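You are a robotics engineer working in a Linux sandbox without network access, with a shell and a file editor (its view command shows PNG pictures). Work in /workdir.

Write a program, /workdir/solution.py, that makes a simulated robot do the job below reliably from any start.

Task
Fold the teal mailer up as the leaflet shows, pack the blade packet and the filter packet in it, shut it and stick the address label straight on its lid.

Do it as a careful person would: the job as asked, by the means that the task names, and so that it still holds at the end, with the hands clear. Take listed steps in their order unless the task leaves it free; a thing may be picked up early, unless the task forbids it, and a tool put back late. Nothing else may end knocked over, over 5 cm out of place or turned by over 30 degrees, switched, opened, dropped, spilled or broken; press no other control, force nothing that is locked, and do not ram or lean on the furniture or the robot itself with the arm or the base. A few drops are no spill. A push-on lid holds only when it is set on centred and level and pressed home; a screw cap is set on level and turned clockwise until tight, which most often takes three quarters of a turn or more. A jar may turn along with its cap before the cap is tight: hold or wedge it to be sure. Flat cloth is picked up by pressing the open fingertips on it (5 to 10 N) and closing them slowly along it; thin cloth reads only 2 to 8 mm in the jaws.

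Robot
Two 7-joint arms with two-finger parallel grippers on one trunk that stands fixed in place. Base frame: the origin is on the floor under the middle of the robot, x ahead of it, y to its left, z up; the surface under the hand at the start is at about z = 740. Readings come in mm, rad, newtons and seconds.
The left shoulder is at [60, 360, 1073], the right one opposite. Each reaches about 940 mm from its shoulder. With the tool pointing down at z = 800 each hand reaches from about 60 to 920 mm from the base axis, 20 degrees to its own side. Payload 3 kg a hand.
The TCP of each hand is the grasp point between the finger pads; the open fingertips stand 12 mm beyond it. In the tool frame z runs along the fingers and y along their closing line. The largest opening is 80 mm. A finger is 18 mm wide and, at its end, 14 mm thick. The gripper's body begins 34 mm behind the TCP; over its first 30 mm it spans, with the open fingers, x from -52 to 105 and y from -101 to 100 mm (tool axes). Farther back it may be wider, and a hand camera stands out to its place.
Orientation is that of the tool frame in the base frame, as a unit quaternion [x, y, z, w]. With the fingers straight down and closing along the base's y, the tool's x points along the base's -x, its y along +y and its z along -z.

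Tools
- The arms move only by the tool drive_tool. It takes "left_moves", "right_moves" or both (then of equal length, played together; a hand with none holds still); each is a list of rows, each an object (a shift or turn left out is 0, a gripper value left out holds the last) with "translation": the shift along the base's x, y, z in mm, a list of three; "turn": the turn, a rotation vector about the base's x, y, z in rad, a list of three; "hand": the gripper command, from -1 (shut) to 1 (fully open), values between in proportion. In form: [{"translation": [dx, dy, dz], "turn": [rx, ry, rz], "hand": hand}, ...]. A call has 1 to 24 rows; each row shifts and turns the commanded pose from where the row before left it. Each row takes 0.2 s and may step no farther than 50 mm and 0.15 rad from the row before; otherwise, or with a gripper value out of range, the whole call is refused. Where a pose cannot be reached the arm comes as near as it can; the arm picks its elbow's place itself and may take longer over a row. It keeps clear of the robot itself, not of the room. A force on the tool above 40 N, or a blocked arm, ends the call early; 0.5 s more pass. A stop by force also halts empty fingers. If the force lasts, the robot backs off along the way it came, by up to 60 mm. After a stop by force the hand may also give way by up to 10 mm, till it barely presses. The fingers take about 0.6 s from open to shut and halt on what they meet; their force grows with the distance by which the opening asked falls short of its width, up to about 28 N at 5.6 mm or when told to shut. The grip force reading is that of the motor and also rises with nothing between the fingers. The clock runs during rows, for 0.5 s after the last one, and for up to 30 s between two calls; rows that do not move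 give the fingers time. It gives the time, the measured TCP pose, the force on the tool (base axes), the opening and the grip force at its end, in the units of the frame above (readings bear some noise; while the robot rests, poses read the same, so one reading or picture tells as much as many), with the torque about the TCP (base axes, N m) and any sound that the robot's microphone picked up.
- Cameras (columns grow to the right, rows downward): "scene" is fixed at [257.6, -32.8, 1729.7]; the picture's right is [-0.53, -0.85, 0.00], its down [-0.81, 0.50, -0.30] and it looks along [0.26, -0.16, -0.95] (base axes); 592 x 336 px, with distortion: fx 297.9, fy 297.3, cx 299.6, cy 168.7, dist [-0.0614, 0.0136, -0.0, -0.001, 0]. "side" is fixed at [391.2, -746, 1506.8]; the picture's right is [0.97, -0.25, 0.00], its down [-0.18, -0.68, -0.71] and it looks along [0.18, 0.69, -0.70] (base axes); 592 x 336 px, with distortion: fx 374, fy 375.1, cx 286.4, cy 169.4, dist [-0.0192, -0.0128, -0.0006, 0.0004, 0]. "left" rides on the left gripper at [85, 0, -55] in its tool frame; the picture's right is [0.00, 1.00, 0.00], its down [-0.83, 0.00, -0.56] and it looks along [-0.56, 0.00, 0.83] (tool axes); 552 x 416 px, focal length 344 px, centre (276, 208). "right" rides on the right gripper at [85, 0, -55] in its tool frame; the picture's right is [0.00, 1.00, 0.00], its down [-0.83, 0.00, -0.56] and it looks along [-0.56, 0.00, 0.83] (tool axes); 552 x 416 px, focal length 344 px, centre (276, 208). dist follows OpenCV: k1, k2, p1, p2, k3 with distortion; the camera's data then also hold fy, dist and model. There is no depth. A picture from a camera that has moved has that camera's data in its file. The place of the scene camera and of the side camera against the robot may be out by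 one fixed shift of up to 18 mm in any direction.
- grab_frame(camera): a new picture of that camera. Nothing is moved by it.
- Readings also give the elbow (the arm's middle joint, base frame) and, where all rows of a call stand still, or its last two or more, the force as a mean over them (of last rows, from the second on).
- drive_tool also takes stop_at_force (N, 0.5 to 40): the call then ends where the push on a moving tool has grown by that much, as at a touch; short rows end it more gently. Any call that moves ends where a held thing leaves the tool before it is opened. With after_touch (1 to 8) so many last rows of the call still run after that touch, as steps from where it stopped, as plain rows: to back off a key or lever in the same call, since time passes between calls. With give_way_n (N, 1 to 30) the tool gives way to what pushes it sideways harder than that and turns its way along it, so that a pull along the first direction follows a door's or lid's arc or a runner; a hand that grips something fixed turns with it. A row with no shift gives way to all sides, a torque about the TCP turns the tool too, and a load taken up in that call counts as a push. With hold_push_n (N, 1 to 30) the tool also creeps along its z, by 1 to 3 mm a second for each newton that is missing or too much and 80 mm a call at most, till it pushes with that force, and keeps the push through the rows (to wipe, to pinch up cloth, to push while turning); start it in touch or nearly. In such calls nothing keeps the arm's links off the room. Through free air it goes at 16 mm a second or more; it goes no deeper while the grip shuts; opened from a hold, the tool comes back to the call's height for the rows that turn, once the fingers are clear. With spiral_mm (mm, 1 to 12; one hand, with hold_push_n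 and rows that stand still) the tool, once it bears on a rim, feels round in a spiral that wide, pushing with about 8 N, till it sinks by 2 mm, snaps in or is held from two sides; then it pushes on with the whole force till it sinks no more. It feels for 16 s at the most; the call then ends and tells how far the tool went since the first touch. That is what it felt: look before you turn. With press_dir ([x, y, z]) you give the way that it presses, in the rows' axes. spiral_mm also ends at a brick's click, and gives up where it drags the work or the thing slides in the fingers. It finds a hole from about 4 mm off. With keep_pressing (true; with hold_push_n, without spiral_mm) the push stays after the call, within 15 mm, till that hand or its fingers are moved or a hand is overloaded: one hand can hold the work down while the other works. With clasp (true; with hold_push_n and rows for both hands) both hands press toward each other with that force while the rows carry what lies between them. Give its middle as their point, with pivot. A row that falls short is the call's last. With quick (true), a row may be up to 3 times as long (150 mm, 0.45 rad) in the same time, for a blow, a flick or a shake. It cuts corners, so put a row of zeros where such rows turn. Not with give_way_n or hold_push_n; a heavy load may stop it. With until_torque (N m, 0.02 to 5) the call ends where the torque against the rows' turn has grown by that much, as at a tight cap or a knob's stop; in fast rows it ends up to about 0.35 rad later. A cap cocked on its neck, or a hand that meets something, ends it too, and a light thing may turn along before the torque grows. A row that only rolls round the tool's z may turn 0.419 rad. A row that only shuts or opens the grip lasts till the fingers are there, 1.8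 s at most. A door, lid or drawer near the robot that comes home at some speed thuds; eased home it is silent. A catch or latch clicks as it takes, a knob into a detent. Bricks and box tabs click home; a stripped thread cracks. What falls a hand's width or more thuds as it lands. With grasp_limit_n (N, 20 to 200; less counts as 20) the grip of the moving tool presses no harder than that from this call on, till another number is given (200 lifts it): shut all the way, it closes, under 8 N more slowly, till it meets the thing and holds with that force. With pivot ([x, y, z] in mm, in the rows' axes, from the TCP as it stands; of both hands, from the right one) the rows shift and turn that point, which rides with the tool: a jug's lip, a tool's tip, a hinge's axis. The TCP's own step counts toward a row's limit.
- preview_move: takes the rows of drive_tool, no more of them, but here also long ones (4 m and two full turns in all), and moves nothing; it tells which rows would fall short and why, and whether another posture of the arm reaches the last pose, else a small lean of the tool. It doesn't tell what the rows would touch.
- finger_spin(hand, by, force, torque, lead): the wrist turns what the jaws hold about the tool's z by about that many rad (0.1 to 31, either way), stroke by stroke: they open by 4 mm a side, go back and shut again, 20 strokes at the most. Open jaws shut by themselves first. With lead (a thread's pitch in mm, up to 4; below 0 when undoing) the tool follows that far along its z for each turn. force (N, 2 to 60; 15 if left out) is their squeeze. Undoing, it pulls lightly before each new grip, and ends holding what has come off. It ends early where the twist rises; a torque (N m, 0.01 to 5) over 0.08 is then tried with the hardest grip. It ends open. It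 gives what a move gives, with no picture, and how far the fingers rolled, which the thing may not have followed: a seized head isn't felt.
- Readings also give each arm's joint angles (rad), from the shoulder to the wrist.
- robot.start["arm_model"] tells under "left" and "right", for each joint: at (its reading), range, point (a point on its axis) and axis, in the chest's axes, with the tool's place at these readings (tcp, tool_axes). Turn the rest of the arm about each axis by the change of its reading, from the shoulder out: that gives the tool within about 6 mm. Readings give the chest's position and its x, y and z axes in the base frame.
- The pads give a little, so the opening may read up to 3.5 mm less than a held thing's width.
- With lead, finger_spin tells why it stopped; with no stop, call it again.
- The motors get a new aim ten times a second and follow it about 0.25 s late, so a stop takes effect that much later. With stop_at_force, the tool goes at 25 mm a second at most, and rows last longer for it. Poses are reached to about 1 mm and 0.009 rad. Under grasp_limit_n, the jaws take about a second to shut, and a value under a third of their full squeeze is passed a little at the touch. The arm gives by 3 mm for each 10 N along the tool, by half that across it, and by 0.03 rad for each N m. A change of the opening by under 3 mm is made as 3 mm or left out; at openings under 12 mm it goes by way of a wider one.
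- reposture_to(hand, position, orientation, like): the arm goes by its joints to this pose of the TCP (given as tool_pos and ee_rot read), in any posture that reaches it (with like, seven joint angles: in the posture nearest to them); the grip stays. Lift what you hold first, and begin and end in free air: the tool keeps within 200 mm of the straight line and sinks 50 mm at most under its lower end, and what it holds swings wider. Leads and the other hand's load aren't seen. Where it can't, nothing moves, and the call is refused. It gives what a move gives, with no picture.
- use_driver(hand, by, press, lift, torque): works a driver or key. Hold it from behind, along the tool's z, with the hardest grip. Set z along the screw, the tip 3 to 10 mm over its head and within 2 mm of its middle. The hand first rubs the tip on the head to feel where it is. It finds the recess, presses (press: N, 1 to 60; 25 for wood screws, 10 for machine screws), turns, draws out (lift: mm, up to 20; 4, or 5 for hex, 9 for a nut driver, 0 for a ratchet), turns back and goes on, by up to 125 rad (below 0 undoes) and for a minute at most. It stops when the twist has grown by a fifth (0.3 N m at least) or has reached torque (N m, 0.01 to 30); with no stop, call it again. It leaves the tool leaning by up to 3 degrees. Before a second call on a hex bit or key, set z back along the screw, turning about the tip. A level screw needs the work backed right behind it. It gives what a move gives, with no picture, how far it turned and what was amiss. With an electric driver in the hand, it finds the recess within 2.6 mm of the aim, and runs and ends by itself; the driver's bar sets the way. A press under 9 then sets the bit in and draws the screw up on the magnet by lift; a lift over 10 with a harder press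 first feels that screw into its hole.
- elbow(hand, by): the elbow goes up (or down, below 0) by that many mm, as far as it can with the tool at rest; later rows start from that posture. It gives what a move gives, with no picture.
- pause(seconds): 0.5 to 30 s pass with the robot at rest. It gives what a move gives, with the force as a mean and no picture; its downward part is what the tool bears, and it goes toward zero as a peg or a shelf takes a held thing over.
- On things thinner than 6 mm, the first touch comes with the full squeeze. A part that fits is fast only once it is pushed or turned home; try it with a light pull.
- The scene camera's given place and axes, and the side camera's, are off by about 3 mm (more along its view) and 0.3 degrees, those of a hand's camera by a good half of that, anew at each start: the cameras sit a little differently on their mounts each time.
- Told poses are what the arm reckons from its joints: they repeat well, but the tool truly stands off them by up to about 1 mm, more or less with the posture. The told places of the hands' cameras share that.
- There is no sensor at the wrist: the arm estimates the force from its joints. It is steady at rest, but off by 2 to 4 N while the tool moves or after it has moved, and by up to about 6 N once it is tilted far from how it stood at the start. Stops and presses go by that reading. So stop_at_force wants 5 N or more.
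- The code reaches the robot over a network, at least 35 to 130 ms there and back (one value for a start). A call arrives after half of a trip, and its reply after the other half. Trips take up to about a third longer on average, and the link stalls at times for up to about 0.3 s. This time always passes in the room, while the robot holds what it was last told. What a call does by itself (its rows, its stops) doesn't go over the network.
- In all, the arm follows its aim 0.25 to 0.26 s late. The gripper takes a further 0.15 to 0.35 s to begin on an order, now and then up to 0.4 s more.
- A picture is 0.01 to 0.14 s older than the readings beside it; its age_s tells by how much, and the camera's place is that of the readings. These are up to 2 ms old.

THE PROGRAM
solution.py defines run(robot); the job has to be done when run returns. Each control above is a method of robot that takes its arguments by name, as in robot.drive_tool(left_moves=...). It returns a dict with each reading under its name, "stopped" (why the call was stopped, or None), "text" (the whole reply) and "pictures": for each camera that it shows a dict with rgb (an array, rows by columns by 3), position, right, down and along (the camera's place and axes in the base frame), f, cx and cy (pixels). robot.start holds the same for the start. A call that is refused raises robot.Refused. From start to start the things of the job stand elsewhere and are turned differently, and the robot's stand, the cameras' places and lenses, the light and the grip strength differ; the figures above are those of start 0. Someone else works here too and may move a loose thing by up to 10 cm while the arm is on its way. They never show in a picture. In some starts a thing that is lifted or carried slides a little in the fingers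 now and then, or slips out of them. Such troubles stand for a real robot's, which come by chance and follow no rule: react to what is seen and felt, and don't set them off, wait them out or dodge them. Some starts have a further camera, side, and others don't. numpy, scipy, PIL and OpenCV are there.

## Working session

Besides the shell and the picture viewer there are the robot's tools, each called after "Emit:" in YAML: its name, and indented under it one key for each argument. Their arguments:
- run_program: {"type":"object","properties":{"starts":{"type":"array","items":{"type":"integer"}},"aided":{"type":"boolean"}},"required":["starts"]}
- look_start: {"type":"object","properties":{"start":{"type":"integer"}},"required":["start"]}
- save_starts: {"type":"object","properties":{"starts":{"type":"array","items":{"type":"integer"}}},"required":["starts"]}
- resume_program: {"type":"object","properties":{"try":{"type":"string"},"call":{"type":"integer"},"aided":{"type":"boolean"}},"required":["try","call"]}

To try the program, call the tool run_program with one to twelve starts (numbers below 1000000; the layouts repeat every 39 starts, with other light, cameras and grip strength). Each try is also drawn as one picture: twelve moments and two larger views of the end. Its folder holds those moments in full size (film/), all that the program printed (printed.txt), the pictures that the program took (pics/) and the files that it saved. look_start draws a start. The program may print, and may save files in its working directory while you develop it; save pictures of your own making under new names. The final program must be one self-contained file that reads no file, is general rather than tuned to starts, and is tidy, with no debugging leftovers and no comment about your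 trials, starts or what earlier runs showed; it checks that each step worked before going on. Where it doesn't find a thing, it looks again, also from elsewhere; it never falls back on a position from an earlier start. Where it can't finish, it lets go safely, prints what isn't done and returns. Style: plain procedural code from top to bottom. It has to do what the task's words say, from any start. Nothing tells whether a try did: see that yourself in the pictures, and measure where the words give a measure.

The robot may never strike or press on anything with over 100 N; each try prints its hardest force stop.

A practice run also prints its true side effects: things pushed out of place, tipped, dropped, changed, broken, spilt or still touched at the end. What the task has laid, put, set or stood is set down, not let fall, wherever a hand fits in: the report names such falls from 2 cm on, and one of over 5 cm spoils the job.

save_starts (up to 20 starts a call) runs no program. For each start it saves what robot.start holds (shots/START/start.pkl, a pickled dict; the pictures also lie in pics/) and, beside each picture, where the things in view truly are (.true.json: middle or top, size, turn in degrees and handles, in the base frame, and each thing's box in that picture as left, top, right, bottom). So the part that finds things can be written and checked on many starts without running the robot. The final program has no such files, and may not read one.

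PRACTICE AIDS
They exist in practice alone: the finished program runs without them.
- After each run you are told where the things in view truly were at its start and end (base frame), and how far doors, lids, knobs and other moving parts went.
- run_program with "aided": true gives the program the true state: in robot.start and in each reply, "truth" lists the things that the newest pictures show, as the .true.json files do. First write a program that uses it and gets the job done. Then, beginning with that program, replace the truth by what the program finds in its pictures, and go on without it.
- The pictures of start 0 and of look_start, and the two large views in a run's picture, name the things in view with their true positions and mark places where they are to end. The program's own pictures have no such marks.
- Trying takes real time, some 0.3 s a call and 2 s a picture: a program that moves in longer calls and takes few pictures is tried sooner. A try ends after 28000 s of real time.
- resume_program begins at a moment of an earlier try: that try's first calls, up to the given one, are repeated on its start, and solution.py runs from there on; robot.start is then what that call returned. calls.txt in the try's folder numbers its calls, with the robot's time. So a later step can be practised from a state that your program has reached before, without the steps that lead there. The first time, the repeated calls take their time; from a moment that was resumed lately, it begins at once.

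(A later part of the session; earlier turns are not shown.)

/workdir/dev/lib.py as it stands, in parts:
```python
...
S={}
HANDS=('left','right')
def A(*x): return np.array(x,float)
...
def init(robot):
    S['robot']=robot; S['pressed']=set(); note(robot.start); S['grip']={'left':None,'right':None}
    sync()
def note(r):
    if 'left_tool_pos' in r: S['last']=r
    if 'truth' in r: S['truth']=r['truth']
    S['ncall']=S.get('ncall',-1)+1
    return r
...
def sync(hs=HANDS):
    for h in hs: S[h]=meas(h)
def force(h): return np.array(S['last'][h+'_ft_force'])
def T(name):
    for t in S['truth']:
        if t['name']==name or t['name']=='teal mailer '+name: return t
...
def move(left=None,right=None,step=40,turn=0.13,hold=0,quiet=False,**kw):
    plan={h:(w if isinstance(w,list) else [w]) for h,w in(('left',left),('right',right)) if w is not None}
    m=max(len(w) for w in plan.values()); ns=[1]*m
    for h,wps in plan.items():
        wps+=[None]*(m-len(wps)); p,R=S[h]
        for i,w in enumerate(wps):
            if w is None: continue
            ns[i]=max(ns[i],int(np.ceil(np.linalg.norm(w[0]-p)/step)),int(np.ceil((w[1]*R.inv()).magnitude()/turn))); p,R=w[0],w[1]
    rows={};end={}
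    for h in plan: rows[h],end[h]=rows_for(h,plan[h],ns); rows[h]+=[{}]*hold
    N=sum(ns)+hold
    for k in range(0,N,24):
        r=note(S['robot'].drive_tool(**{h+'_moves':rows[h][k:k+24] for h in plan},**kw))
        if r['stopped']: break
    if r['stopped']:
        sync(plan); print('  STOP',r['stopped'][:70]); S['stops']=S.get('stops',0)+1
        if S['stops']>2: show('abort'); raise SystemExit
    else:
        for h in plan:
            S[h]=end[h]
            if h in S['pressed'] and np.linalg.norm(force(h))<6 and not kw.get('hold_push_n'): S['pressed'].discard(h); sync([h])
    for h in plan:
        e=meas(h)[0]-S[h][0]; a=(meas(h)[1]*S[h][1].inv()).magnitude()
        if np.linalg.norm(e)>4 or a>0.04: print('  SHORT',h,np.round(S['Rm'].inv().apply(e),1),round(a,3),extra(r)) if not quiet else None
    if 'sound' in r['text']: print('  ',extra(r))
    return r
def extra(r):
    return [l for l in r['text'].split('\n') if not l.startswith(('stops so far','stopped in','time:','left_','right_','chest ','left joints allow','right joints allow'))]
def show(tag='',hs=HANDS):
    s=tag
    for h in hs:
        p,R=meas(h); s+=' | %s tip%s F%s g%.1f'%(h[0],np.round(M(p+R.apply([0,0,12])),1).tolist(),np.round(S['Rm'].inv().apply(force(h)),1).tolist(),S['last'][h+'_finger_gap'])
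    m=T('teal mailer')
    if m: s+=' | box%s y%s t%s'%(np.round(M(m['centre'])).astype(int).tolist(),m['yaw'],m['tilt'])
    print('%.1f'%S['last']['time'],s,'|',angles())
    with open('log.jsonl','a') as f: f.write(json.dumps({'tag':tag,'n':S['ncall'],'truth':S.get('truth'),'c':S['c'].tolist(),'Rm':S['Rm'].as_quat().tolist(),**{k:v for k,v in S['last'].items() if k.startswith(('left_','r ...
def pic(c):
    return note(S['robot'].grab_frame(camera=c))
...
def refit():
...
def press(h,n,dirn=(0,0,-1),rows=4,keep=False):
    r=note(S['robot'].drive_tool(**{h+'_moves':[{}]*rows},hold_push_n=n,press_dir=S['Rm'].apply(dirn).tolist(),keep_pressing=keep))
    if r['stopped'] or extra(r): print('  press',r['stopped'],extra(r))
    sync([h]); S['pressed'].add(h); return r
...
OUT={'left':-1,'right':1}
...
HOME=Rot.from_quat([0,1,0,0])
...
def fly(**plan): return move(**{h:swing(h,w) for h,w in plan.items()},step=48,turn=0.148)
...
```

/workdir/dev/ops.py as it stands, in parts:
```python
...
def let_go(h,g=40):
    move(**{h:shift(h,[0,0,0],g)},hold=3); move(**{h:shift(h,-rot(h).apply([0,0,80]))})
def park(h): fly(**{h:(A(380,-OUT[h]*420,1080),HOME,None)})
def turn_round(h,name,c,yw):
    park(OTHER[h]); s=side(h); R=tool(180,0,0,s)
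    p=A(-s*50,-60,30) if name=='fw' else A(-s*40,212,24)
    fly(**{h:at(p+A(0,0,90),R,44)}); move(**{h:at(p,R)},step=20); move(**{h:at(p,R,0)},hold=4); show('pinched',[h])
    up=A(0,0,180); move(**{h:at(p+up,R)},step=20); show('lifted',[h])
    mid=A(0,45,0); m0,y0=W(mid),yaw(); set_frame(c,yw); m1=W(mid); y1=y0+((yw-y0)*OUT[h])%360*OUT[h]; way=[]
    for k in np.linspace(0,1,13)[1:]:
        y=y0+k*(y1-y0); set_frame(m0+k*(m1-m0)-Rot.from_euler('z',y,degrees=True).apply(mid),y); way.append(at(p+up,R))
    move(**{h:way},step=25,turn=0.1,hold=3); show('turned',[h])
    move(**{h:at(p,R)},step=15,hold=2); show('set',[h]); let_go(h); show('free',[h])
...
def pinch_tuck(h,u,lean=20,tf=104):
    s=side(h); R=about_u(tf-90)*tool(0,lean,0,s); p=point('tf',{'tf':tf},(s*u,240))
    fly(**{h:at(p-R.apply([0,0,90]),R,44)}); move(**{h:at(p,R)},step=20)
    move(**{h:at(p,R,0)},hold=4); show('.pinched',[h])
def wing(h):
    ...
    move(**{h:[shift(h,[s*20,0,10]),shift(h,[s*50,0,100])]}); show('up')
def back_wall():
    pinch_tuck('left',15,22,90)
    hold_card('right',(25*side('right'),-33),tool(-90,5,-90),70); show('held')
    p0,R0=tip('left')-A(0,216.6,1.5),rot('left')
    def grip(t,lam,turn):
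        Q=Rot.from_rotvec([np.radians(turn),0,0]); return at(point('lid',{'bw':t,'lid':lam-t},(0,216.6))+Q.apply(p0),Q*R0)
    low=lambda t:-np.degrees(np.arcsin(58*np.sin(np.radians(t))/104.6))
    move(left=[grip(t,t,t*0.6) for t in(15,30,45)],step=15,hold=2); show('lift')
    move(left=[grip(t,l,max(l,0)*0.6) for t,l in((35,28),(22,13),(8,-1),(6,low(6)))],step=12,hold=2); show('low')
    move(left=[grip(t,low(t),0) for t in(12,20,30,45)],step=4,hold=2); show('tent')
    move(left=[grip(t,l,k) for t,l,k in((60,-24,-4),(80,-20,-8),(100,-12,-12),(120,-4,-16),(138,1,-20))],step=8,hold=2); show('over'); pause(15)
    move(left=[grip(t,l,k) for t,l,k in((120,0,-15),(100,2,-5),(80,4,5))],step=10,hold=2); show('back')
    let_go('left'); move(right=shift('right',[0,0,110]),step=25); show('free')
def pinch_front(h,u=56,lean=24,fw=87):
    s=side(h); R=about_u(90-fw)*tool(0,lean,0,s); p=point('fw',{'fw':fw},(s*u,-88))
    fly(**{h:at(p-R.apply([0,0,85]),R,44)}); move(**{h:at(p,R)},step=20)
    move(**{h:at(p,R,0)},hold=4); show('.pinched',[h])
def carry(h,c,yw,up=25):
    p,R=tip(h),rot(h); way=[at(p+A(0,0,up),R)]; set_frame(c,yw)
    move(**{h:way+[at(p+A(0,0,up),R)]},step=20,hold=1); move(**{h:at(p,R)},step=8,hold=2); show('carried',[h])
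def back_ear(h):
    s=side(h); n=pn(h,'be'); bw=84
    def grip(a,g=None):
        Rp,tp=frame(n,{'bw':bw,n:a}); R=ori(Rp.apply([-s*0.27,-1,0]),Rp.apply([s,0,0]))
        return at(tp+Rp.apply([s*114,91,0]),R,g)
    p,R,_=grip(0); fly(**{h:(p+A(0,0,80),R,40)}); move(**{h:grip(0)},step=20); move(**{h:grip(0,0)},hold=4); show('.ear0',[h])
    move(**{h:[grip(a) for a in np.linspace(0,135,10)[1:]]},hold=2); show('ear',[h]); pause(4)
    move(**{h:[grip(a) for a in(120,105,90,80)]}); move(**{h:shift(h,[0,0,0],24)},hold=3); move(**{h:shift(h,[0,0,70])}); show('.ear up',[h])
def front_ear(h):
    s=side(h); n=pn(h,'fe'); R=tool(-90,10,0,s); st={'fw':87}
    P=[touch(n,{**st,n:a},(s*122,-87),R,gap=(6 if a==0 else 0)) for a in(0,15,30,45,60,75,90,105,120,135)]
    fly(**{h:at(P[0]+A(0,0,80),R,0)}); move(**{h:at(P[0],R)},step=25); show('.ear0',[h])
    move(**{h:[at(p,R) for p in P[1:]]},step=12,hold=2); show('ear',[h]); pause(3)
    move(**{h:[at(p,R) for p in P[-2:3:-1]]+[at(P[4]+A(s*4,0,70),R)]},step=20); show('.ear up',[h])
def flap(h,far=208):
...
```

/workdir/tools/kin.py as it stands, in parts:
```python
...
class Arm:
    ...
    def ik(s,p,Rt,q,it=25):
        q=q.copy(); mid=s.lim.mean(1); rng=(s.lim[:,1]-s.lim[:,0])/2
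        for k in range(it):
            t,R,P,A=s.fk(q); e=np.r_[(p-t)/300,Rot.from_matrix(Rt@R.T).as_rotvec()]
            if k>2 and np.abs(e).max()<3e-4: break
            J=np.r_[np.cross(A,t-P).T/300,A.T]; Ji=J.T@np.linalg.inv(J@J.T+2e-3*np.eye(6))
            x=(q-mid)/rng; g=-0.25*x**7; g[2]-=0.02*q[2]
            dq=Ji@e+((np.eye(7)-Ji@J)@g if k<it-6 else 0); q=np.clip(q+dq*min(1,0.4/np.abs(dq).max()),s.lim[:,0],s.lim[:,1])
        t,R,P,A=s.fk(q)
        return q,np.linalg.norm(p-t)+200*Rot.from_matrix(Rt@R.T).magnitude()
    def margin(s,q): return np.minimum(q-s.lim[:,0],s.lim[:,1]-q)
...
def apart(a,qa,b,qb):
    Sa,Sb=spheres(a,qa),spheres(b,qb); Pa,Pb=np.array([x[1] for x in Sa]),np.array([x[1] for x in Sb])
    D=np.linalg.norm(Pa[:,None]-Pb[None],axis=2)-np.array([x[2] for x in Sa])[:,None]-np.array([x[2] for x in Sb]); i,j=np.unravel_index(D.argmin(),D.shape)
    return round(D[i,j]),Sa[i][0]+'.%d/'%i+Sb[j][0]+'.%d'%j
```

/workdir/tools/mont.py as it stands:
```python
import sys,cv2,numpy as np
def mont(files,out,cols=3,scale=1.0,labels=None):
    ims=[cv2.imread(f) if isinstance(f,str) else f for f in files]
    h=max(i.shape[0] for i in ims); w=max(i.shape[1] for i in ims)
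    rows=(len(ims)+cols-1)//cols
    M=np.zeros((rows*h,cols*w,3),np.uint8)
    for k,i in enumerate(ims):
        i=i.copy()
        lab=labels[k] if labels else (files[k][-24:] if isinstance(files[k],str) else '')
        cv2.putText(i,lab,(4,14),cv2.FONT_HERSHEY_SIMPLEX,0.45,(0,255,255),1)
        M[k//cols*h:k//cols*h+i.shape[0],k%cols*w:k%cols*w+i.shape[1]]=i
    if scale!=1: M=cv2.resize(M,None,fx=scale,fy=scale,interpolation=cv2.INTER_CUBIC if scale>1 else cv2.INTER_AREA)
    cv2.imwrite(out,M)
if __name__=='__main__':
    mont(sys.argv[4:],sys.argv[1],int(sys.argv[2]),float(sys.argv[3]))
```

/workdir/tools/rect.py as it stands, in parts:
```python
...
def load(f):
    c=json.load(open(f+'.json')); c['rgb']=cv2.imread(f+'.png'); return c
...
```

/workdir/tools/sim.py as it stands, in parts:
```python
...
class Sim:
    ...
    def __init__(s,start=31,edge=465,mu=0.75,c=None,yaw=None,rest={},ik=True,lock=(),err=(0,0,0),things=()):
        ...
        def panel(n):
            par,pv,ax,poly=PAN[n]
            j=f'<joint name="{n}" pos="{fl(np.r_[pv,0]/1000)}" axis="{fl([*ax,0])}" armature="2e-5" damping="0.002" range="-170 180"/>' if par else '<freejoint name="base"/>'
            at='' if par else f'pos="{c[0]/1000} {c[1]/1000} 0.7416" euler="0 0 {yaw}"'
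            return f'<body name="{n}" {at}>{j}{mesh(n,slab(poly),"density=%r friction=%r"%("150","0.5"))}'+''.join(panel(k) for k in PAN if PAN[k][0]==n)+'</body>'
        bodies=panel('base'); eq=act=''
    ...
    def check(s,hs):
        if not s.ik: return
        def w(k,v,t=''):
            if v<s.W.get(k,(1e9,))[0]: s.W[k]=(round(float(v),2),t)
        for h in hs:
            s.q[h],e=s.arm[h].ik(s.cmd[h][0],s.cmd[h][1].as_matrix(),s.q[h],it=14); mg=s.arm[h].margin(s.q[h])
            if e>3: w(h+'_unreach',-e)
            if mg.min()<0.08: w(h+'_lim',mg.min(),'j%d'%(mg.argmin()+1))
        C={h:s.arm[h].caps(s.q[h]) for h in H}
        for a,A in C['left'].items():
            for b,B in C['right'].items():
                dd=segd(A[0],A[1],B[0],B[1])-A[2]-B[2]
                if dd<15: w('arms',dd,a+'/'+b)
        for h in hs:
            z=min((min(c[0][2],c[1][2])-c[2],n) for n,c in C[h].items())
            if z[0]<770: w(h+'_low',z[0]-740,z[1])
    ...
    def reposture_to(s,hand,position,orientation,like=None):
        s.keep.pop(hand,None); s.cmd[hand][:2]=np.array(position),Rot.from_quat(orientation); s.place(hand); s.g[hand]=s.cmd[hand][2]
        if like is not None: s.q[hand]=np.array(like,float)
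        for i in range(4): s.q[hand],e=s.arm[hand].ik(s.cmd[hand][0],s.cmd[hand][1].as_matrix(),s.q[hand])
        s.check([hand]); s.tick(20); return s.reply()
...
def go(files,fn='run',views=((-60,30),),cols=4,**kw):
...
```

```bash
cd /workdir; python - <<'E'
import sys,json,pickle,glob; sys.path.insert(0,'tools')
from kin import *
st=pickle.load(open('shots/31/start.pkl','rb')); arm={h:Arm(st['arm_model'][h]) for h in('left','right')}
for l in open('runs/027_start31/log.jsonl'):
    d=json.loads(l); print(d['tag'].ljust(9),np.round(d['left_joint angles'],1),np.round(d['right_joint angles'],1))
print(st['arm_model']['left']['range'])
E
```

```text
.down     [ 0.7  0.9 -0.2  1.6  0.3  0.7  1.9] [ 0.1  0.7  0.   1.9 -0.   0.5  1.7]
.in       [ 0.7  0.9 -0.2  1.6  0.3  0.7  1.9] [ 0.1  0.7  0.   1.9 -0.   0.5  1.7]
pushed    [ 0.7  0.7 -0.2  1.9  0.3  0.5  1.8] [ 0.3  0.7  0.   2.1 -0.   0.4  1.9]
held      [ 1.2  0.3 -0.3  2.4 -1.6  0.5 -0.7] [0.2 1.1 0.3 1.2 0.  1.5 0.4]
fw 60     [ 1.1  0.5 -0.3  2.2 -1.8  0.4 -0.5] [0.2 1.1 0.3 1.2 0.  1.5 0.4]
fw 137    [ 1.   0.6 -0.3  2.1 -1.8  0.4 -0.6] [0.2 1.1 0.3 1.2 0.  1.5 0.4]
fw 75     [ 1.1  0.5 -0.3  2.2 -1.8  0.4 -0.6] [0.2 1.1 0.3 1.2 0.  1.5 0.4]
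up        [ 1.1  0.1 -0.3  2.5 -1.6  0.5 -0.9] [0.2 0.9 0.3 1.3 0.1 1.6 0.5]
pinched   [ 0.5 -0.9 -0.6  2.7 -0.4  1.3  0.2] [ 1.1  0.6 -0.4  2.2  0.5  0.5  1.9]
lifted    [ 0.5 -0.9 -0.6  2.7 -0.4  1.3  0.2] [ 1.5  0.2 -0.9  2.2  0.3  0.8  2.1]
turned    [ 0.5 -0.9 -0.6  2.7 -0.4  1.3  0.2] [ 0.6  0.8 -0.4  1.3  0.3  1.2 -1.4]
set       [ 0.5 -0.9 -0.6  2.7 -0.4  1.3  0.2] [ 0.6  1.  -0.4  1.3  0.4  0.9 -1.4]
free      [ 0.5 -0.9 -0.6  2.7 -0.4  1.3  0.2] [ 0.6  0.9 -0.4  1.3  0.4  1.  -1.4]
held      [ 1.2  0.3 -0.2  2.4 -1.6  0.5 -0.7] [ 0.8  1.1 -0.5  1.3  0.6  1.6  0.1]
tf 60     [ 1.1  0.6 -0.3  2.2 -1.8  0.5 -0.5] [ 0.8  1.1 -0.5  1.3  0.6  1.6  0.1]
tf 176    [ 1.   0.7 -0.3  2.  -1.8  0.4 -0.6] [ 0.8  1.1 -0.5  1.3  0.6  1.6  0.1]
tf 96     [ 1.1  0.6 -0.3  2.2 -1.8  0.4 -0.6] [ 0.8  1.1 -0.5  1.3  0.6  1.6  0.1]
up        [ 1.1  0.1 -0.3  2.5 -1.6  0.5 -0.9] [ 0.8  0.9 -0.5  1.4  0.6  1.7  0.1]
.pinched  [-0.4  0.3  0.8  2.3  0.6  0.5  1.4] [ 0.7  0.5 -0.2  2.2  0.9  0.7 -1.8]
lift      [-0.6  0.8  1.   2.3  0.8  0.2  0.9] [ 0.7  0.4 -0.3  2.2  0.8  0.7 -1.7]
down      [-0.5  1.   0.9  2.2  0.9  0.1  0.9] [ 0.7  0.6 -0.2  2.1  0.8  0.9 -1.7]
100       [-0.4  0.9  0.9  2.2  0.9  0.1  1. ] [ 0.7  0.6 -0.2  2.1  0.8  0.9 -1.7]
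156       [-0.3  1.   0.9  2.1  0.9  0.1  1. ] [ 0.7  0.6 -0.2  2.1  0.8  0.9 -1.7]
up        [-0.6  0.5  1.1  2.3  0.9  0.4  1.1] [ 0.7  0.6 -0.2  2.1  0.8  0.9 -1.7]
.pinched  [-0.2  0.9  0.8  2.  -0.4  0.5 -0.7] [ 0.8  0.3 -0.7  2.3  1.   0.8  0.9]
lift      [-0.3  0.9  0.9  2.  -0.4  0.6 -0.7] [ 0.6  0.5 -0.5  2.3  1.5  1.   0.5]
down      [-0.2  1.   0.9  1.9 -0.4  0.7 -0.8] [ 0.6  0.6 -0.4  2.2  1.6  1.   0.4]
100       [-0.2  1.   0.9  1.9 -0.4  0.7 -0.8] [ 0.7  0.6 -0.4  2.2  1.6  1.   0.5]
156       [-0.2  1.   0.9  1.9 -0.4  0.7 -0.8] [ 0.7  0.6 -0.4  2.2  1.7  0.9  0.6]
up        [-0.2  1.   0.9  1.9 -0.4  0.7 -0.8] [ 0.7  0.3 -0.6  2.3  1.3  1.   0.7]
.pinched  [-0.1  0.8  0.7  2.1 -0.6  0.2 -0.6] [ 0.7  0.3 -0.6  2.3  1.3  1.   0.7]
held      [-0.1  0.8  0.7  2.1 -0.6  0.2 -0.6] [ 0.5  1.1 -0.2  1.2  0.2  1.  -2.9]
lift      [-0.2  0.8  0.9  2.1 -0.5  0.4 -0.7] [ 0.5  1.1 -0.2  1.2  0.2  1.  -2.9]
low       [ 0.4  0.7  0.2  2.3 -0.7 -0.2 -0.4] [ 0.5  1.1 -0.2  1.2  0.2  1.  -2.9]
tent      [-0.1  0.9  0.7  2.1 -0.6  0.3 -0.6] [ 0.5  1.1 -0.2  1.2  0.2  1.  -2.9]
over      [-0.   0.8  0.6  2.1 -0.7  0.2 -0.6] [ 0.5  1.1 -0.2  1.2  0.2  1.  -2.9]
back      [-0.   0.8  0.6  2.1 -0.7  0.2 -0.6] [ 0.5  1.1 -0.2  1.2  0.2  1.  -2.9]
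free      [-0.   0.8  0.6  2.1 -0.7  0.2 -0.6] [ 0.5  0.9 -0.2  1.2  0.2  1.1 -2.9]
.pinched  [-0.5 -0.7  0.6  3.   0.3  0.8 -0.3] [ 0.3  1.2 -0.2  0.9  0.7  1.1 -1.6]
carried   [-0.5 -0.7  0.6  3.   0.3  0.8 -0.3] [ 0.5  0.6 -0.1  2.   0.9  0.6 -2. ]
held      [-0.5 -0.7  0.6  3.   0.3  0.8 -0.3] [ 0.5  0.6 -0.1  2.   0.9  0.6 -2. ]
.ear0     [-0.3  0.7  0.7  2.3 -1.1  0.3 -0.3] [ 0.5  0.6 -0.1  2.   0.9  0.6 -2. ]
ear       [-0.3  1.1  1.1  1.8 -1.   1.2 -2.3] [ 0.5  0.6 -0.1  2.   0.9  0.6 -2. ]
.ear up   [-0.5  0.9  1.2  2.  -0.9  0.9 -1.6] [ 0.5  0.6 -0.1  2.   0.9  0.6 -2. ]
.ear0     [-0.5  1.2  1.   1.8 -1.   0.7 -1.9] [ 0.5  0.6 -0.1  2.   0.9  0.6 -2. ]
ear       [-0.4  1.1  1.   1.9 -1.1  0.7 -1.7] [ 0.5  0.6 -0.1  2.   0.9  0.6 -2. ]
.ear up   [-0.6  1.   1.1  2.  -1.   0.8 -1.8] [ 0.5  0.6 -0.1  2.   0.9  0.6 -2. ]
tilt      [-1.1  1.5  1.1  2.2 -0.9  0.5 -2.3] [ 0.3  0.6 -0.1  2.   1.1  0.8 -2.2]
.down     [-1.1  1.5  1.1  2.2 -0.9  0.5 -2.3] [ 0.5  0.6 -0.1  2.   0.9  0.6 -1.9]
raised    [-0.5  0.9  1.1  2.  -0.9  0.8 -1.7] [ 0.5  0.6 -0.1  2.   0.9  0.6 -1.9]
over      [-0.4  0.9  1.   1.9 -1.   0.8 -1.7] [ 0.5  0.6 -0.1  2.   0.9  0.6 -1.9]
down      [-0.3  1.   0.9  1.9 -1.   0.8 -1.6] [ 0.5  0.6 -0.1  2.   0.9  0.6 -2. ]
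abort     [-0.3  1.   0.9  1.9 -1.   0.8 -1.6] [ 0.5  0.6 -0.1  2.   0.9  0.6 -2. ]
[[-2.86234, 2.86234], [-1.72788, 1.72788], [-2.86234, 2.86234], [0.10472, 3.03687], [-2.86234, 2.86234], [-0.57596, 3.12414], [-3.64774, 2.07694]]
```

```bash
cd /workdir; python - <<'E'
s=open('tools/kin.py').read()
s=s.replace("g=-0.25*x**7; g[2]-=0.02*q[2]","g=-0.25*x**9")
open('tools/kin.py','w').write(s)
s=open('tools/sim.py').read()
a=s.index("        for a,A in C['left'].items():"); b=s.index("        for h in hs:\n            z=min")
s=s[:a]+"        dd,t=apart(s.arm['left'],s.q['left'],s.arm['right'],s.q['right'])\n        if dd<60: w('arms',dd,t)\n"+s[b:]
s=s.replace('"density=%r friction=%r"%("150","0.5")','"density=%r friction=%r"%("260","0.5")')
open('tools/sim.py','w').write(s)
s=open('dev/ops.py').read()
s=s.replace("def park(h): fly(**{h:(A(380,-OUT[h]*420,1080),HOME,None)})","""def park(h,q3=0):
    p=A(440,-OUT[h]*380,1020); fly(**{h:(p,HOME,None)})
    note(S['robot'].reposture_to(hand=h,position=p.tolist(),orientation=[0,1,0,0],like=[-q3,-0.2,q3,2.3,0,1,0])); sync([h])""")
open('dev/ops.py','w').write(s)
s=open('dev/lib.py').read()
s=s.replace("""        if r['stopped']: break
""","""        if r['stopped'] or 'out of reach' in r['text']: break
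""")
s=s.replace("""    else:
        for h in plan:
            S[h]=end[h]""","""    elif 'out of reach' in r['text']:
        sync(plan); print('  REACH',extra(r)); show('abort'); raise SystemExit
    else:
        for h in plan:
            S[h]=end[h]""")
s=s.replace("    m=T('teal mailer')\n    if m: s+=","    if S.get('q'): s+=' q'+' '.join(str(np.round(S['last'][h+'_joint angles'],1)) for h in HANDS)\n    m=T('teal mailer')\n    if m: s+=")
open('dev/lib.py','w').write(s)
E
cat > /tmp/t.py <<'E'
import sys; sys.path.insert(0,'/workdir/tools')
from sim import *
def f(G,rb):
    globals().update({k:v for k,v in G.items() if k not in('PAN',)})
    S['q']=1
    init(rb); refit(); park('left'); park('right'); back_wall(); refit(); park('left'); park('right'); pinch_front('right'); carry('right',(570,-60),90); press('right',10,keep=True); show('held')
    back_ear('left')
go(['dev/lib.py','dev/ops.py'],fn=f,c=(580,-60),yaw=90,rest={'fw':80,'tf':105,'llw':93,'rlw':93},views=((-70,30),),cols=5)
E
python /tmp/t.py | sed 's/F\[[^]]*\]//g' | cut -c1-260 | tail -32
```

```text
9.8 .pinched | l tip[15.0, 216.6, 24.9]  g2.7 q[ 0.8  0.5  0.2  2.3  1.4  0.1 -2. ] [-0.  -0.5 -0.   2.7 -0.   0.9 -0. ] | box[0, 0, 2] y90.0 t0 | fw=80 llw=93 rlw=93 tf=92
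        Lf+/tf:28 Lf-/tf:28 
19.8 held | l tip[15.0, 216.6, 24.9]  g2.7 | r tip[-25.0, -33.0, 3.6]  g70.0 q[ 0.8  0.5  0.2  2.3  1.4  0.1 -2. ] [ 0.2  0.8  0.2  1.8 -0.2  0.6 -2.6] | box[0, 0, 2] y90.0 t0 | fw=80 llw=93 rlw=93 tf=92
        Lf+/tf:28 Lf-/tf:28 Rf+/base:12 Rf-/base:12 
22.5 lift | l tip[15.0, 158.9, 137.3]  g2.7 | r tip[-25.0, -33.2, 3.6]  g70.0 q[ 0.7  0.3 -0.   2.1  0.8  0.9 -1.4] [ 0.2  0.8  0.2  1.8 -0.2  0.6 -2.6] | box[0, 0, 2] y89.9 t0 | bw=40 fw=80 llw=93 lid=6 rlw=93 tf=71
        Lf+/tf:28 Lf-/tf:31 Rf+/base:12 Rf-/base:12 !arms=(-8.0, 'l7.12/l5.1')
26.0 low | l tip[15.1, 216.1, 25.0]  g2.7 | r tip[-25.0, -33.3, 3.6]  g70.0 q[ 0.8  0.5  0.3  2.3  1.4  0.1 -2. ] [ 0.2  0.8  0.2  1.8 -0.2  0.6 -2.6] | box[0, 0, 2] y89.9 t0 | fw=80 llw=93 lid=-5 rlw=93 tf=93
        Lf+/tf:28 Lf-/tf:32 Rf+/base:12 Rf-/base:12 !arms=(-5.0, 'l7.12/l5.1')
28.5 tent | l tip[15.2, 192.8, 24.6]  g2.8 | r tip[-25.1, -34.1, 4.5]  g70.0 q[ 0.8  0.5  0.2  2.3  1.3  0.1 -1.9] [ 0.2  0.8  0.2  1.8 -0.2  0.6 -2.6] | box[0, -1, 6] y89.9 t4 | bw=32 fw=80 llw=93 lid=-62 rlw=93 tf=117
        Lf+/tf:28 Lf-/tf:38 Rf+/base:13 Rf-/base:14 
32.0 over | l tip[15.2, 125.8, 64.1]  g2.8 | r tip[-25.1, -34.0, 3.9]  g70.0 q[ 1.1  0.5 -0.1  2.1  2.1  0.  -2.7] [ 0.2  0.8  0.2  1.8 -0.2  0.6 -2.6] | box[0, -1, 3] y89.8 t2 | bw=131 fw=80 lbe=-3 llw=93 lid=-137 rbe=-3 rlw=93 tf=76
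        Lf+/tf:24 Lf-/tf:34 Rf+/base:13 Rf-/base:13 !arms=(-22.0, 'l5.1/l5.5')
34.7 back | l tip[15.1, 166.3, 89.1]  g2.7 | r tip[-25.1, -33.7, 3.6]  g70.0 q[ 0.9  0.3 -0.   2.3  1.   0.4 -1.6] [ 0.2  0.8  0.2  1.8 -0.2  0.6 -2.6] | box[0, -1, 2] y89.8 t0 | bw=78 fw=80 llw=93 lid=-76 rlw=93 tf=93
        Lf+/tf:28 Lf-/tf:34 Rf+/base:12 Rf-/base:12 !arms=(-5.0, 'l5.1/l5.5')
38.4 free | l tip[45.0, 159.9, 163.1]  g40.0 | r tip[-25.0, -33.0, 109.3]  g70.0 q[ 0.9  0.1 -0.1  2.4  0.8  0.5 -1.4] [ 0.2  0.5  0.3  1.9 -0.1  0.8 -2.6] | box[0, -1, 2] y89.8 t0 | bw=73 fw=80 llw=93 lid=-86 rlw=93 tf=105
        Lf+/tf:28 Lf-/tf:28 Rf+/base:12 Rf-/base:12 !arms=(21.0, 'l7.12/l5.1')
53.9 .pinched | r tip[-56.0, -55.8, 35.5]  g2.8 q[-0.  -0.5 -0.   2.7 -0.   0.9 -0. ] [ 0.2  0.7  0.2  1.9  0.6  0.6 -1.8] | box[0, 0, 2] y89.8 t0 | bw=73 fw=87 llw=93 lid=-86 rlw=93 tf=105
        Rf+/fw:28 Rf-/fw:28 !arms=(58.0, 'l7.12/l5.1')
56.9 carried | r tip[-56.0, -55.9, 35.5]  g2.8 q[-0.  -0.5 -0.   2.7 -0.   0.9 -0. ] [ 0.2  0.6  0.2  2.   0.7  0.5 -1.8] | box[0, 0, 2] y89.9 t0 | bw=74 fw=87 llw=93 lid=-86 rlw=93 tf=105
        Rf+/fw:28 Rf-/fw:29 
58.4 held | l tip[440.0, 130.0, 268.0]  g40.0 | r tip[-56.0, -55.9, 35.2]  g2.8 q[-0.  -0.5 -0.   2.7 -0.   0.9 -0. ] [ 0.2  0.7  0.2  2.   0.7  0.5 -1.8] | box[0, 0, 2] y89.9 t0 | bw=73 fw=87 llw=93 lid=-86 rlw=93 tf=105
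        Rf+/fw:28 Rf-/fw:28 
64.5 .ear0 | l tip[113.8, 58.0, 39.4]  g0.0 q[ 0.4  0.5  0.2  2.3  0.5  0.1 -1.5] [ 0.2  0.7  0.2  2.   0.7  0.5 -1.8] | box[0, 0, 2] y89.9 t0 | bw=84 fw=87 llw=93 lid=-87 rlw=93 tf=105
        Lf+/rbe:25 Lf-/rbe:31 Rf+/fw:29 Rf-/fw:28 
71.3 ear | l tip[63.9, 36.9, 40.7]  g2.6 q[ 0.3  0.7  0.4  1.9 -0.5  0.9 -2.9] [ 0.2  0.7  0.2  2.   0.7  0.5 -1.8] | box[1, 1, 2] y90.0 t0 | bw=84 fw=86 llw=93 lid=-86 rbe=135 rlw=93 tf=105
        Lf+/rbe:38 Lf-/rbe:36 Rf+/fw:33 Rf-/fw:30 !arms=(-21.0, 'l6.9/l5.1')
76.8 .ear up | l tip[90.0, 29.5, 111.3]  g24.0 q[ 0.2  0.5  0.4  2.  -0.1  0.8 -2.3] [ 0.2  0.7  0.2  2.   0.7  0.5 -1.8] | box[0, 1, 2] y90.3 t0 | bw=74 fw=87 llw=93 lid=-86 rbe=79 rlw=93 tf=105
        Lf+/rbe:33 Lf-/rbe:32 Rf+/fw:30 Rf-/fw:26 !arms=(-16.0, 'l6.9/l5.1')
calls 39 time 77 cpu 8
```

```bash
cd /workdir; cat > tools/post.py <<'E'
"best swivels for logged two-hand paths"
import sys; sys.path.insert(0,'/workdir/tools')
from sim import *
import sim as _s
_c=Sim.check
def check(s,hs):
    s.path=getattr(s,'path',[]); s.path.append({h:(s.cmd[h][0].copy(),s.cmd[h][1].as_matrix(),s.q[h][6]) for h in H}); _c(s,hs)
Sim.check=check
def ik3(a,p,Rt,q,q3,it=40):
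    q=q.copy(); q[2]=q3; I=[0,1,3,4,5,6]
    for k in range(it):
        t,R,P,A=a.fk(q); e=np.r_[(p-t)/300,Rot.from_matrix(Rt@R.T).as_rotvec()]
        if np.abs(e).max()<1e-3: break
        J=np.r_[np.cross(A,t-P).T/300,A.T][:,I]; dq=J.T@np.linalg.solve(J@J.T+1e-3*np.eye(6),e); q[I]+=dq*min(1,0.4/np.abs(dq).max())
    return q,(a.margin(q).min() if np.abs(e).max()<1e-2 else -9)
def table(rb,path,d=(0,0,0),n=10,Q=(-0.8,-0.4,0,0.4,0.8,1.2),tag=''):
    path=[path[i] for i in np.linspace(0,len(path)-1,n).astype(int)]; sol={}
    for h in H:
        for q3 in Q:
            q=np.array([0.5-q3,0.6,q3,2.1,0,0.6,path[0][h][2]]); qs=[];mg=9
            for w in path: q,m=ik3(rb.arm[h],w[h][0]+d,w[h][1],q,q3); qs.append(q); mg=min(mg,m)
            sol[h,q3]=qs,mg
    print(tag,d,'rows left q3, cols right q3'); print('        '+' '.join('%4.1f(%4.1f)'%(b,sol['right',b][1]) for b in Q))
    for a in Q: print('%4.1f(%4.1f)'%(a,sol['left',a][1]),' '.join('%10d'%min(apart(rb.arm['left'],x,rb.arm['right'],y)[0] for x,y in zip(sol['left',a][0],sol['right',b][0])) for b in Q))
E
cat > /tmp/t.py <<'E'
import sys; sys.path.insert(0,'/workdir/tools')
from post import *
P={}
def f(G,rb):
    globals().update({k:v for k,v in G.items() if k not in('PAN','H','P')})
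    G['show']=lambda tag='',*a: P.setdefault(tag,len(rb.path))
    init(rb); refit(); park('left'); park('right'); back_wall(); refit(); park('left'); park('right'); pinch_front('right'); press('right',10,keep=True)
    back_ear('left'); P['e']=len(rb.path); front_ear('left'); P['f']=len(rb.path); flap('left')
rb=go(['dev/lib.py','dev/ops.py'],fn=f,c=(570,-60),yaw=90,rest={'fw':80,'tf':105,'llw':93,'rlw':93},views=((-70,30),),cols=5)
print(P)
table(rb,rb.path[P['low']:P['back']],tag='tent')
table(rb,rb.path[P['low']:P['back']],(130,0,0),tag='tent')
table(rb,rb.path[P['.ear0']:P['ear']],tag='bear')
table(rb,rb.path[P['e']:P['f']],tag='fear')
table(rb,rb.path[P['tilt']:P['off']],tag='flap')
E
python /tmp/t.py | tail -45
```

```text
   click r
calls 61 time 113 cpu 14
{'.pinched': 35, 'held': 73, 'lift': 84, 'low': 99, 'tent': 109, 'over': 124, 'back': 132, 'free': 143, '.ear0': 235, 'ear': 264, '.ear up': 281, 'e': 281, 'f': 310, 'tilt': 324, '.down': 334, 'raised': 346, 'down': 364, '.a': 369, '.b': 373, '.c': 377, '.d': 385, '.e': 393, 'shut': 401, 'off': 407}
tent (0, 0, 0) rows left q3, cols right q3
        -0.8( 0.4) -0.4( 0.6)  0.0( 0.9)  0.4( 0.9)  0.8( 0.7)  1.2( 0.3)
-0.8( 0.7)        -61         -7         14         32         57         76
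-0.4( 0.7)        -70        -11         -2         11         40         62
 0.0( 0.5)        -71        -50        -46        -16         24         41
 0.4(-9.0)        -70        -81        -60        -30         13         32
 0.8(-0.1)        -63        -65        -62        -37        -12          6
 1.2( 0.3)        -37         -3         14         32         58         76
tent (130, 0, 0) rows left q3, cols right q3
        -0.8( 0.5) -0.4( 0.6)  0.0( 0.7)  0.4( 0.6)  0.8( 0.5)  1.2( 0.2)
-0.8( 0.9)        -76        -52        -14         15         33         42
-0.4( 0.8)        -67        -40         -2         13         33         42
 0.0( 0.6)        -52        -23          6         20         33         42
 0.4( 0.6)        -39        -14          6         21         33         42
 0.8( 0.8)        -40        -14          6         20         33         42
 1.2( 0.3)        -40        -14          6         20         33         42
bear (0, 0, 0) rows left q3, cols right q3
        -0.8( 0.8) -0.4( 1.0)  0.0( 1.1)  0.4( 1.0)  0.8( 0.8)  1.2( 0.3)
-0.8( 0.0)        -24        -21        -22        -10         13         52
-0.4( 0.3)        -24        -21        -22        -10         41         82
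 0.0( 0.5)        -24        -21        -22        -10         47         89
 0.4( 0.7)        -24        -21        -22        -10         47         89
 0.8( 0.8)        -24        -21        -22        -10         47         89
 1.2( 0.5)        -24        -21        -22        -10         47         89
fear (0, 0, 0) rows left q3, cols right q3
        -0.8( 0.8) -0.4( 1.0)  0.0( 1.1)  0.4( 1.0)  0.8( 0.8)  1.2( 0.3)
-0.8( 0.3)        -17          2         -7         -9         33         81
-0.4( 0.4)          0         22         15         11         49         96
 0.0( 0.7)         19         49         46         43         77        123
 0.4( 1.0)         42         58         64         83        120        131
 0.8( 0.8)         57         58         64         83        131        131
 1.2( 0.4)         57         58         64         83        131        131
flap (0, 0, 0) rows left q3, cols right q3
        -0.8( 0.8) -0.4( 1.0)  0.0( 1.1)  0.4( 1.0)  0.8( 0.8)  1.2( 0.3)
-0.8(-0.4)        -12         12          9         -3         22         65
-0.4(-0.4)          9         28         33         26         51         93
 0.0(-0.4)         24         28         33         51         85        116
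 0.4(-0.3)         24         28         33         51        108        116
 0.8(-0.1)         24         28         33         51        108        116
 1.2(-9.0)         24         28         33         51        108        116
```

```bash
cd /workdir; python - <<'E'
s=open('dev/ops.py').read()
a=s.index("def park"); b=s.index("def turn_round")
s=s[:a]+'''def park(h,q3=1.0):
    p=A(520,-OUT[h]*300,1000); fly(**{h:(p,HOME,None)})
    note(S['robot'].reposture_to(hand=h,position=p.tolist(),orientation=[0,1,0,0],like=[0.15-q3*0.85,0.3,q3,2.3,-0.3*q3,0.9,0.2])); sync([h])
'''+s[b:]
open('dev/ops.py','w').write(s)
E
cat > /tmp/t.py <<'E'
import sys; sys.path.insert(0,'/workdir/tools')
from post import *
def f(G,rb):
    globals().update({k:v for k,v in G.items() if k not in('PAN','H','P')})
    S['q']=1
    init(rb); refit(); park('left'); park('right'); show('.park'); wing('left'); let_go('right'); refit(); wing('right'); 
    carry('left',(570,-60),90,8); let_go('left'); refit(); park('left'); park('right'); back_wall(); refit(); park('left'); park('right'); pinch_front('right'); press('right',10,keep=True)
    back_ear('left'); front_ear('left'); flap('left')
rb=go(['dev/lib.py','dev/ops.py'],fn=f,c=(703,-60),yaw=90,rest={'fw':80,'tf':105},views=((-70,30),),cols=5)
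E
python /tmp/t.py | sed 's/F\[[^]]*\]//g; s/| [lr] tip\[[^]]*\] *g[0-9.]*//g; s/[LR][a-z+-]*\/[a-z]*:[0-9]* //g' | grep -v '^ *$' | cut -c1-200
```

```text
2.9 .park   q[-1.  -0.3  1.1  2.4  0.4  0.9 -0.1] [-1.  -0.3  1.1  2.4  0.4  0.9 -0.1] | box[0, 0, 2] y90.0 t0 | fw=80 tf=105
12.7 .pinched  q[-0.6  0.4  1.   2.4  0.4  0.4  1.5] [-0.5  0.8  0.8  2.3 -0.3  0.5 -0.9] | box[0, 0, 2] y90.0 t0 | fw=80 tf=104
14.6 lift   q[-0.7  0.8  1.   2.4  0.6  0.2  1.1] [-0.5  0.7  1.   2.3 -0.3  0.5 -1. ] | box[0, 3, 10] y90.0 t9 | fw=80 tf=94
20.8 down   q[-0.5  1.   1.   2.3  0.6  0.1  1. ] [-0.5  0.9  0.9  2.2 -0.3  0.6 -1. ] | box[-1, 0, 3] y89.4 t1 | fw=80 rlw=33 tf=113
22.9 100   q[-0.4  0.9  1.   2.2  0.7  0.1  1.1] [-0.5  0.9  0.9  2.2 -0.3  0.6 -1. ] | box[-3, -1, 2] y88.9 t0 | fw=80 rlw=99 tf=112
25.0 156   q[-0.3  1.   0.9  2.1  0.8  0.1  1. ] [-0.5  0.9  0.9  2.2 -0.3  0.6 -1. ] | box[-3, -1, 2] y89.0 t0 | fw=80 rlw=154 tf=112
29.2 up   q[-0.6  0.5  1.1  2.3  0.9  0.4  1.1] [-0.5  0.9  0.9  2.2 -0.3  0.6 -1. ] | box[-2, -1, 2] y89.3 t0 | fw=80 rlw=93 tf=113
46.6 .pinched  q[-0.2  0.9  0.8  2.  -0.4  0.5 -0.7] [-0.6  0.2  0.7  2.4  0.7  0.6  1.1] | box[0, 0, 2] y89.3 t0 | fw=80 rlw=93 tf=104
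48.5 lift   q[-0.3  0.8  0.9  2.1 -0.4  0.6 -0.7] [-0.7  0.5  0.8  2.4  1.   0.5  0.7] | box[0, 3, 10] y89.3 t9 | fw=80 rlw=93 tf=94
54.7 down   q[-0.2  1.   0.9  1.9 -0.4  0.7 -0.8] [-0.6  0.7  0.8  2.3  1.   0.4  0.6] | box[1, 0, 3] y89.9 t1 | fw=80 llw=32 rlw=93 tf=113
56.8 100   q[-0.2  1.   0.9  1.9 -0.4  0.7 -0.8] [-0.5  0.7  0.8  2.3  1.   0.4  0.7] | box[4, -1, 2] y90.3 t0 | fw=80 llw=99 rlw=93 tf=112
58.9 156   q[-0.2  1.   0.9  1.9 -0.4  0.7 -0.8] [-0.4  0.8  0.8  2.2  1.1  0.3  0.7] | box[4, -1, 2] y90.2 t0 | fw=80 llw=155 rlw=93 tf=112
63.1 up   q[-0.2  1.   0.9  1.9 -0.4  0.7 -0.8] [-0.7  0.3  0.8  2.4  1.   0.7  0.8] | box[3, -1, 2] y90.0 t0 | fw=80 llw=94 rlw=93 tf=112
66.5 carried  q[-0.2  0.8  0.9  2.3 -0.4  0.4 -0.6] [-0.7  0.3  0.8  2.4  1.   0.7  0.8] | box[0, -1, 2] y90.1 t0 | fw=80 llw=94 rlw=93 tf=111
83.2 .pinched  q[ 0.3  0.6  0.6  2.5  0.3 -0.1 -1.1] [-1.  -0.3  1.1  2.4  0.4  0.9 -0.1] | box[0, 0, 2] y90.1 t0 | fw=80 llw=94 rlw=93 tf=92
93.1 held   q[ 0.3  0.6  0.6  2.5  0.3 -0.1 -1.1] [-0.4  1.1  0.9  1.8 -1.   0.9 -2.1] | box[0, 0, 2] y90.1 t0 | fw=80 llw=94 rlw=93 tf=92
95.8 lift   q[-0.1  0.5  0.9  2.2  0.4  0.7 -1.1] [-0.4  1.1  0.9  1.8 -1.   0.9 -2.1] | box[0, 0, 2] y90.1 t0 | bw=39 fw=80 llw=94 lid=6 rlw=93 tf=72
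        !arms=(42.0, 'l7.12/l5.1')
99.3 low   q[ 0.3  0.6  0.6  2.5  0.3 -0.1 -1.1] [-0.4  1.1  0.9  1.8 -1.   0.9 -2.1] | box[0, 0, 2] y90.0 t0 | fw=80 llw=94 lid=-5 rlw=93 tf=93
        !arms=(45.0, 'l7.12/l5.1')
101.8 tent   q[ 0.3  0.6  0.6  2.5  0.3 -0.1 -1.1] [-0.4  1.1  0.9  1.8 -1.   0.9 -2.1] | box[0, -1, 6] y90.0 t4 | bw=32 fw=80 llw=94 lid=-62 rlw=93 tf=117
105.3 over   q[ 0.6  0.5  0.3  2.4  0.3 -0.3 -1.2] [-0.4  1.1  0.9  1.8 -1.   0.9 -2.1] | box[0, -1, 3] y89.9 t2 | bw=131 fw=80 lbe=-3 llw=94 lid=-138 rbe=-3 rlw=93 tf=76
108.0 back   q[ 0.1  0.4  0.7  2.4  0.3  0.2 -1.1] [-0.4  1.1  0.9  1.8 -1.   0.9 -2.1] | box[0, -1, 2] y89.9 t0 | bw=78 fw=80 llw=94 lid=-76 rlw=93 tf=93
111.7 free   q[-0.2  0.2  0.9  2.5  0.5  0.4 -1.3] [-0.5  0.9  1.1  1.9 -0.9  1.  -2.2] | box[0, -1, 2] y89.9 t0 | bw=73 fw=80 llw=94 lid=-87 rlw=93 tf=105
127.2 .pinched  q[-1.  -0.3  1.1  2.4  0.4  0.9 -0.1] [-0.5  1.   0.9  2.  -0.5  0.5 -1. ] | box[0, 0, 2] y89.9 t0 | bw=73 fw=87 llw=94 lid=-87 rlw=93 tf=105
134.8 .ear0  q[-0.1  0.6  0.6  2.3 -0.7  0.2 -0.6] [-0.5  1.   0.8  2.  -0.5  0.5 -1. ] | box[0, 0, 2] y89.9 t0 | bw=84 fw=87 llw=94 lid=-87 rlw=93 tf=105
141.6 ear  q[-0.2  1.   1.   1.8 -1.   1.1 -2.7] [-0.5  1.   0.8  2.  -0.5  0.5 -1. ] | box[0, 1, 2] y89.8 t0 | bw=84 fw=86 llw=94 lid=-87 rbe=135 rlw=93 tf=105
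        !arms=(54.0, 'l6.10/l5.1')
147.1 .ear up  q[-0.4  0.8  1.1  2.  -0.7  1.  -2. ] [-0.5  1.   0.8  2.  -0.5  0.5 -1. ] | box[0, 1, 2] y90.1 t0 | bw=73 fw=87 llw=94 lid=-87 rbe=79 rlw=93 tf=105
149.5 .ear0  q[-0.4  1.   0.9  1.8 -0.9  0.7 -2.2] [-0.5  1.   0.8  2.  -0.5  0.5 -1. ] | box[0, 1, 2] y90.1 t0 | bw=73 fw=87 llw=94 lid=-87 rbe=79 rlw=93 tf=105
152.6 ear  q[-0.3  1.   0.9  1.9 -0.9  0.7 -2.1] [-0.5  1.   0.8  2.  -0.5  0.5 -1. ] | box[-1, 1, 2] y90.4 t0 | bw=73 fw=87 llw=94 lid=-87 rbe=79 rfe=135 rlw=93 tf=105
155.5 .ear up  q[-0.5  0.9  1.   2.  -0.8  0.8 -2.2] [-0.5  1.   0.8  2.  -0.5  0.5 -1. ] | box[0, 0, 2] y90.0 t0 | bw=73 fw=87 llw=94 lid=-87 rbe=79 rfe=77 rlw=93 tf=105
159.8 tilt   q[-0.9  1.3  1.1  2.2 -0.7  0.4 -2.7] [-0.8  1.1  1.   2.  -0.4  0.5 -1.2] | box[-8, -2, 33] y89.7 t13 | bw=72 fw=78 llw=94 lwt=3 lid=-87 rbe=79 rfe=77 riw=3 rlw=93 row=3 rwt=3 tf=105
163.7 .down   q[-0.9  1.3  1.1  2.2 -0.7  0.4 -2.7] [-0.5  1.   0.8  2.  -0.5  0.5 -1.1] | box[-1, 0, 2] y90.4 t0 | bw=73 fw=87 llw=94 lid=-87 rbe=79 rfe=78 riw=6 rlw=93 row=26 rwt=6 tf=105
166.6 raised   q[-0.3  0.7  0.9  1.9 -0.8  0.8 -2.1] [-0.5  1.   0.8  2.  -0.5  0.5 -1.1] | box[-1, 0, 2] y90.4 t0 | bw=72 fw=87 llw=94 lid=-87 rbe=88 rfe=89 riw=4 rlw=93 row=87 rwt=5 tf=105
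168.9 over   q[-0.2  0.8  0.8  1.9 -0.8  0.8 -2.1] [-0.5  1.   0.8  2.  -0.5  0.5 -1.1] | box[-1, 0, 2] y90.3 t0 | bw=74 fw=87 llw=94 lid=-87 rbe=96 rfe=90 riw=21 rlw=93 row=90 rwt=63 tf=105
171.2 down   q[-0.2  0.9  0.8  1.9 -0.9  0.8 -2. ] [-0.5  1.   0.8  2.  -0.5  0.5 -1.1] | box[-1, 0, 2] y90.2 t0 | bw=74 fw=87 llw=94 lid=-87 rbe=89 rfe=90 riw=102 rlw=93 row=89 rwt=57 tf=105
172.7 .a  q[-0.1  0.9  0.8  1.9 -0.9  0.8 -2. ] [-0.5  1.   0.8  2.  -0.5  0.5 -1.1] | box[-1, 0, 2] y90.2 t0 | bw=75 fw=87 llw=94 lid=-87 rbe=89 rfe=90 riw=107 rlw=93 row=89 rwt=56 tf=105
174.0 .b  q[-0.1  0.9  0.8  1.9 -0.9  0.8 -2. ] [-0.5  1.   0.8  2.  -0.5  0.5 -1.1] | box[0, 0, 2] y90.0 t0 | bw=76 fw=87 llw=94 lid=-87 rbe=90 rfe=90 riw=113 rlw=93 row=89 rwt=57 tf=105
   click r
175.3 .c  q[-0.1  0.9  0.8  1.9 -0.9  0.8 -2. ] [-0.5  1.   0.8  2.  -0.5  0.5 -1.1] | box[-1, 0, 2] y90.0 t0 | bw=80 fw=87 llw=94 lid=-87 rbe=90 rfe=90 riw=91 rlw=93 row=89 rwt=90 tf=105
178.5 .d  q[-0.1  0.9  0.7  1.9 -0.9  0.7 -2. ] [-0.5  1.   0.8  2.  -0.5  0.5 -1.1] | box[-1, 0, 2] y90.0 t0 | bw=83 fw=87 llw=94 lid=-87 rbe=90 rfe=90 riw=90 rlw=93 row=90 rwt=90 tf=105
181.2 .e  q[-0.1  0.9  0.7  1.9 -0.9  0.7 -2. ] [-0.5  1.   0.8  2.  -0.5  0.5 -1.1] | box[-1, 0, 1] y90.0 t0 | bw=83 fw=87 llw=94 lid=-87 rbe=90 rfe=90 riw=90 rlw=93 row=90 rwt=90 tf=105
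183.8 shut  q[-0.1  0.9  0.7  1.9 -0.9  0.7 -2. ] [-0.5  1.   0.8  2.  -0.5  0.5 -1.1] | box[-1, 0, 1] y90.0 t0 | bw=83 fw=87 llw=94 lid=-87 rbe=90 rfe=90 riw=90 rlw=93 row=90 rwt=90 tf=105
186.0 off   q[-0.2  0.8  0.9  1.9 -0.8  0.8 -2.1] [-0.5  1.   0.8  2.  -0.5  0.5 -1.1] | box[-1, 0, 2] y90.0 t0 | bw=83 fw=87 llw=94 lid=-87 rbe=90 rfe=90 riw=90 rlw=93 row=90 rwt=90 tf=105
calls 99 time 186 cpu 22
```

```bash
cd /workdir; python - <<'E'
s=open('dev/ops.py').read()
s=s.replace("""def back_wall():
    pinch_tuck('left',15,22,90)
""","""def back_wall(c):
    pinch_tuck('left',15,22,90); carry('left',c,90,6)
""")
open('dev/ops.py','w').write(s)
E
cat > dev/d.py <<'E'
def run(robot):
    init(robot); pic('scene'); refit(); edge=465; S['q']=0
    park('left'); park('right')
    back_wall((570,-60)); pic('side'); refit()
    park('left'); park('right'); pinch_front('right'); press('right',10,keep=True); show('held')
    back_ear('left'); front_ear('left'); flap('left'); let_go('right'); pic('side'); refit()
    park('left'); park('right'); pinch_front('left'); carry('left',(570,0),90); press('left',10,keep=True); back_ear('right'); front_ear('right'); flap('right',88); let_go('left'); pic('side')
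E
tools/mk dev/d.py
```

```text
(no output)
```

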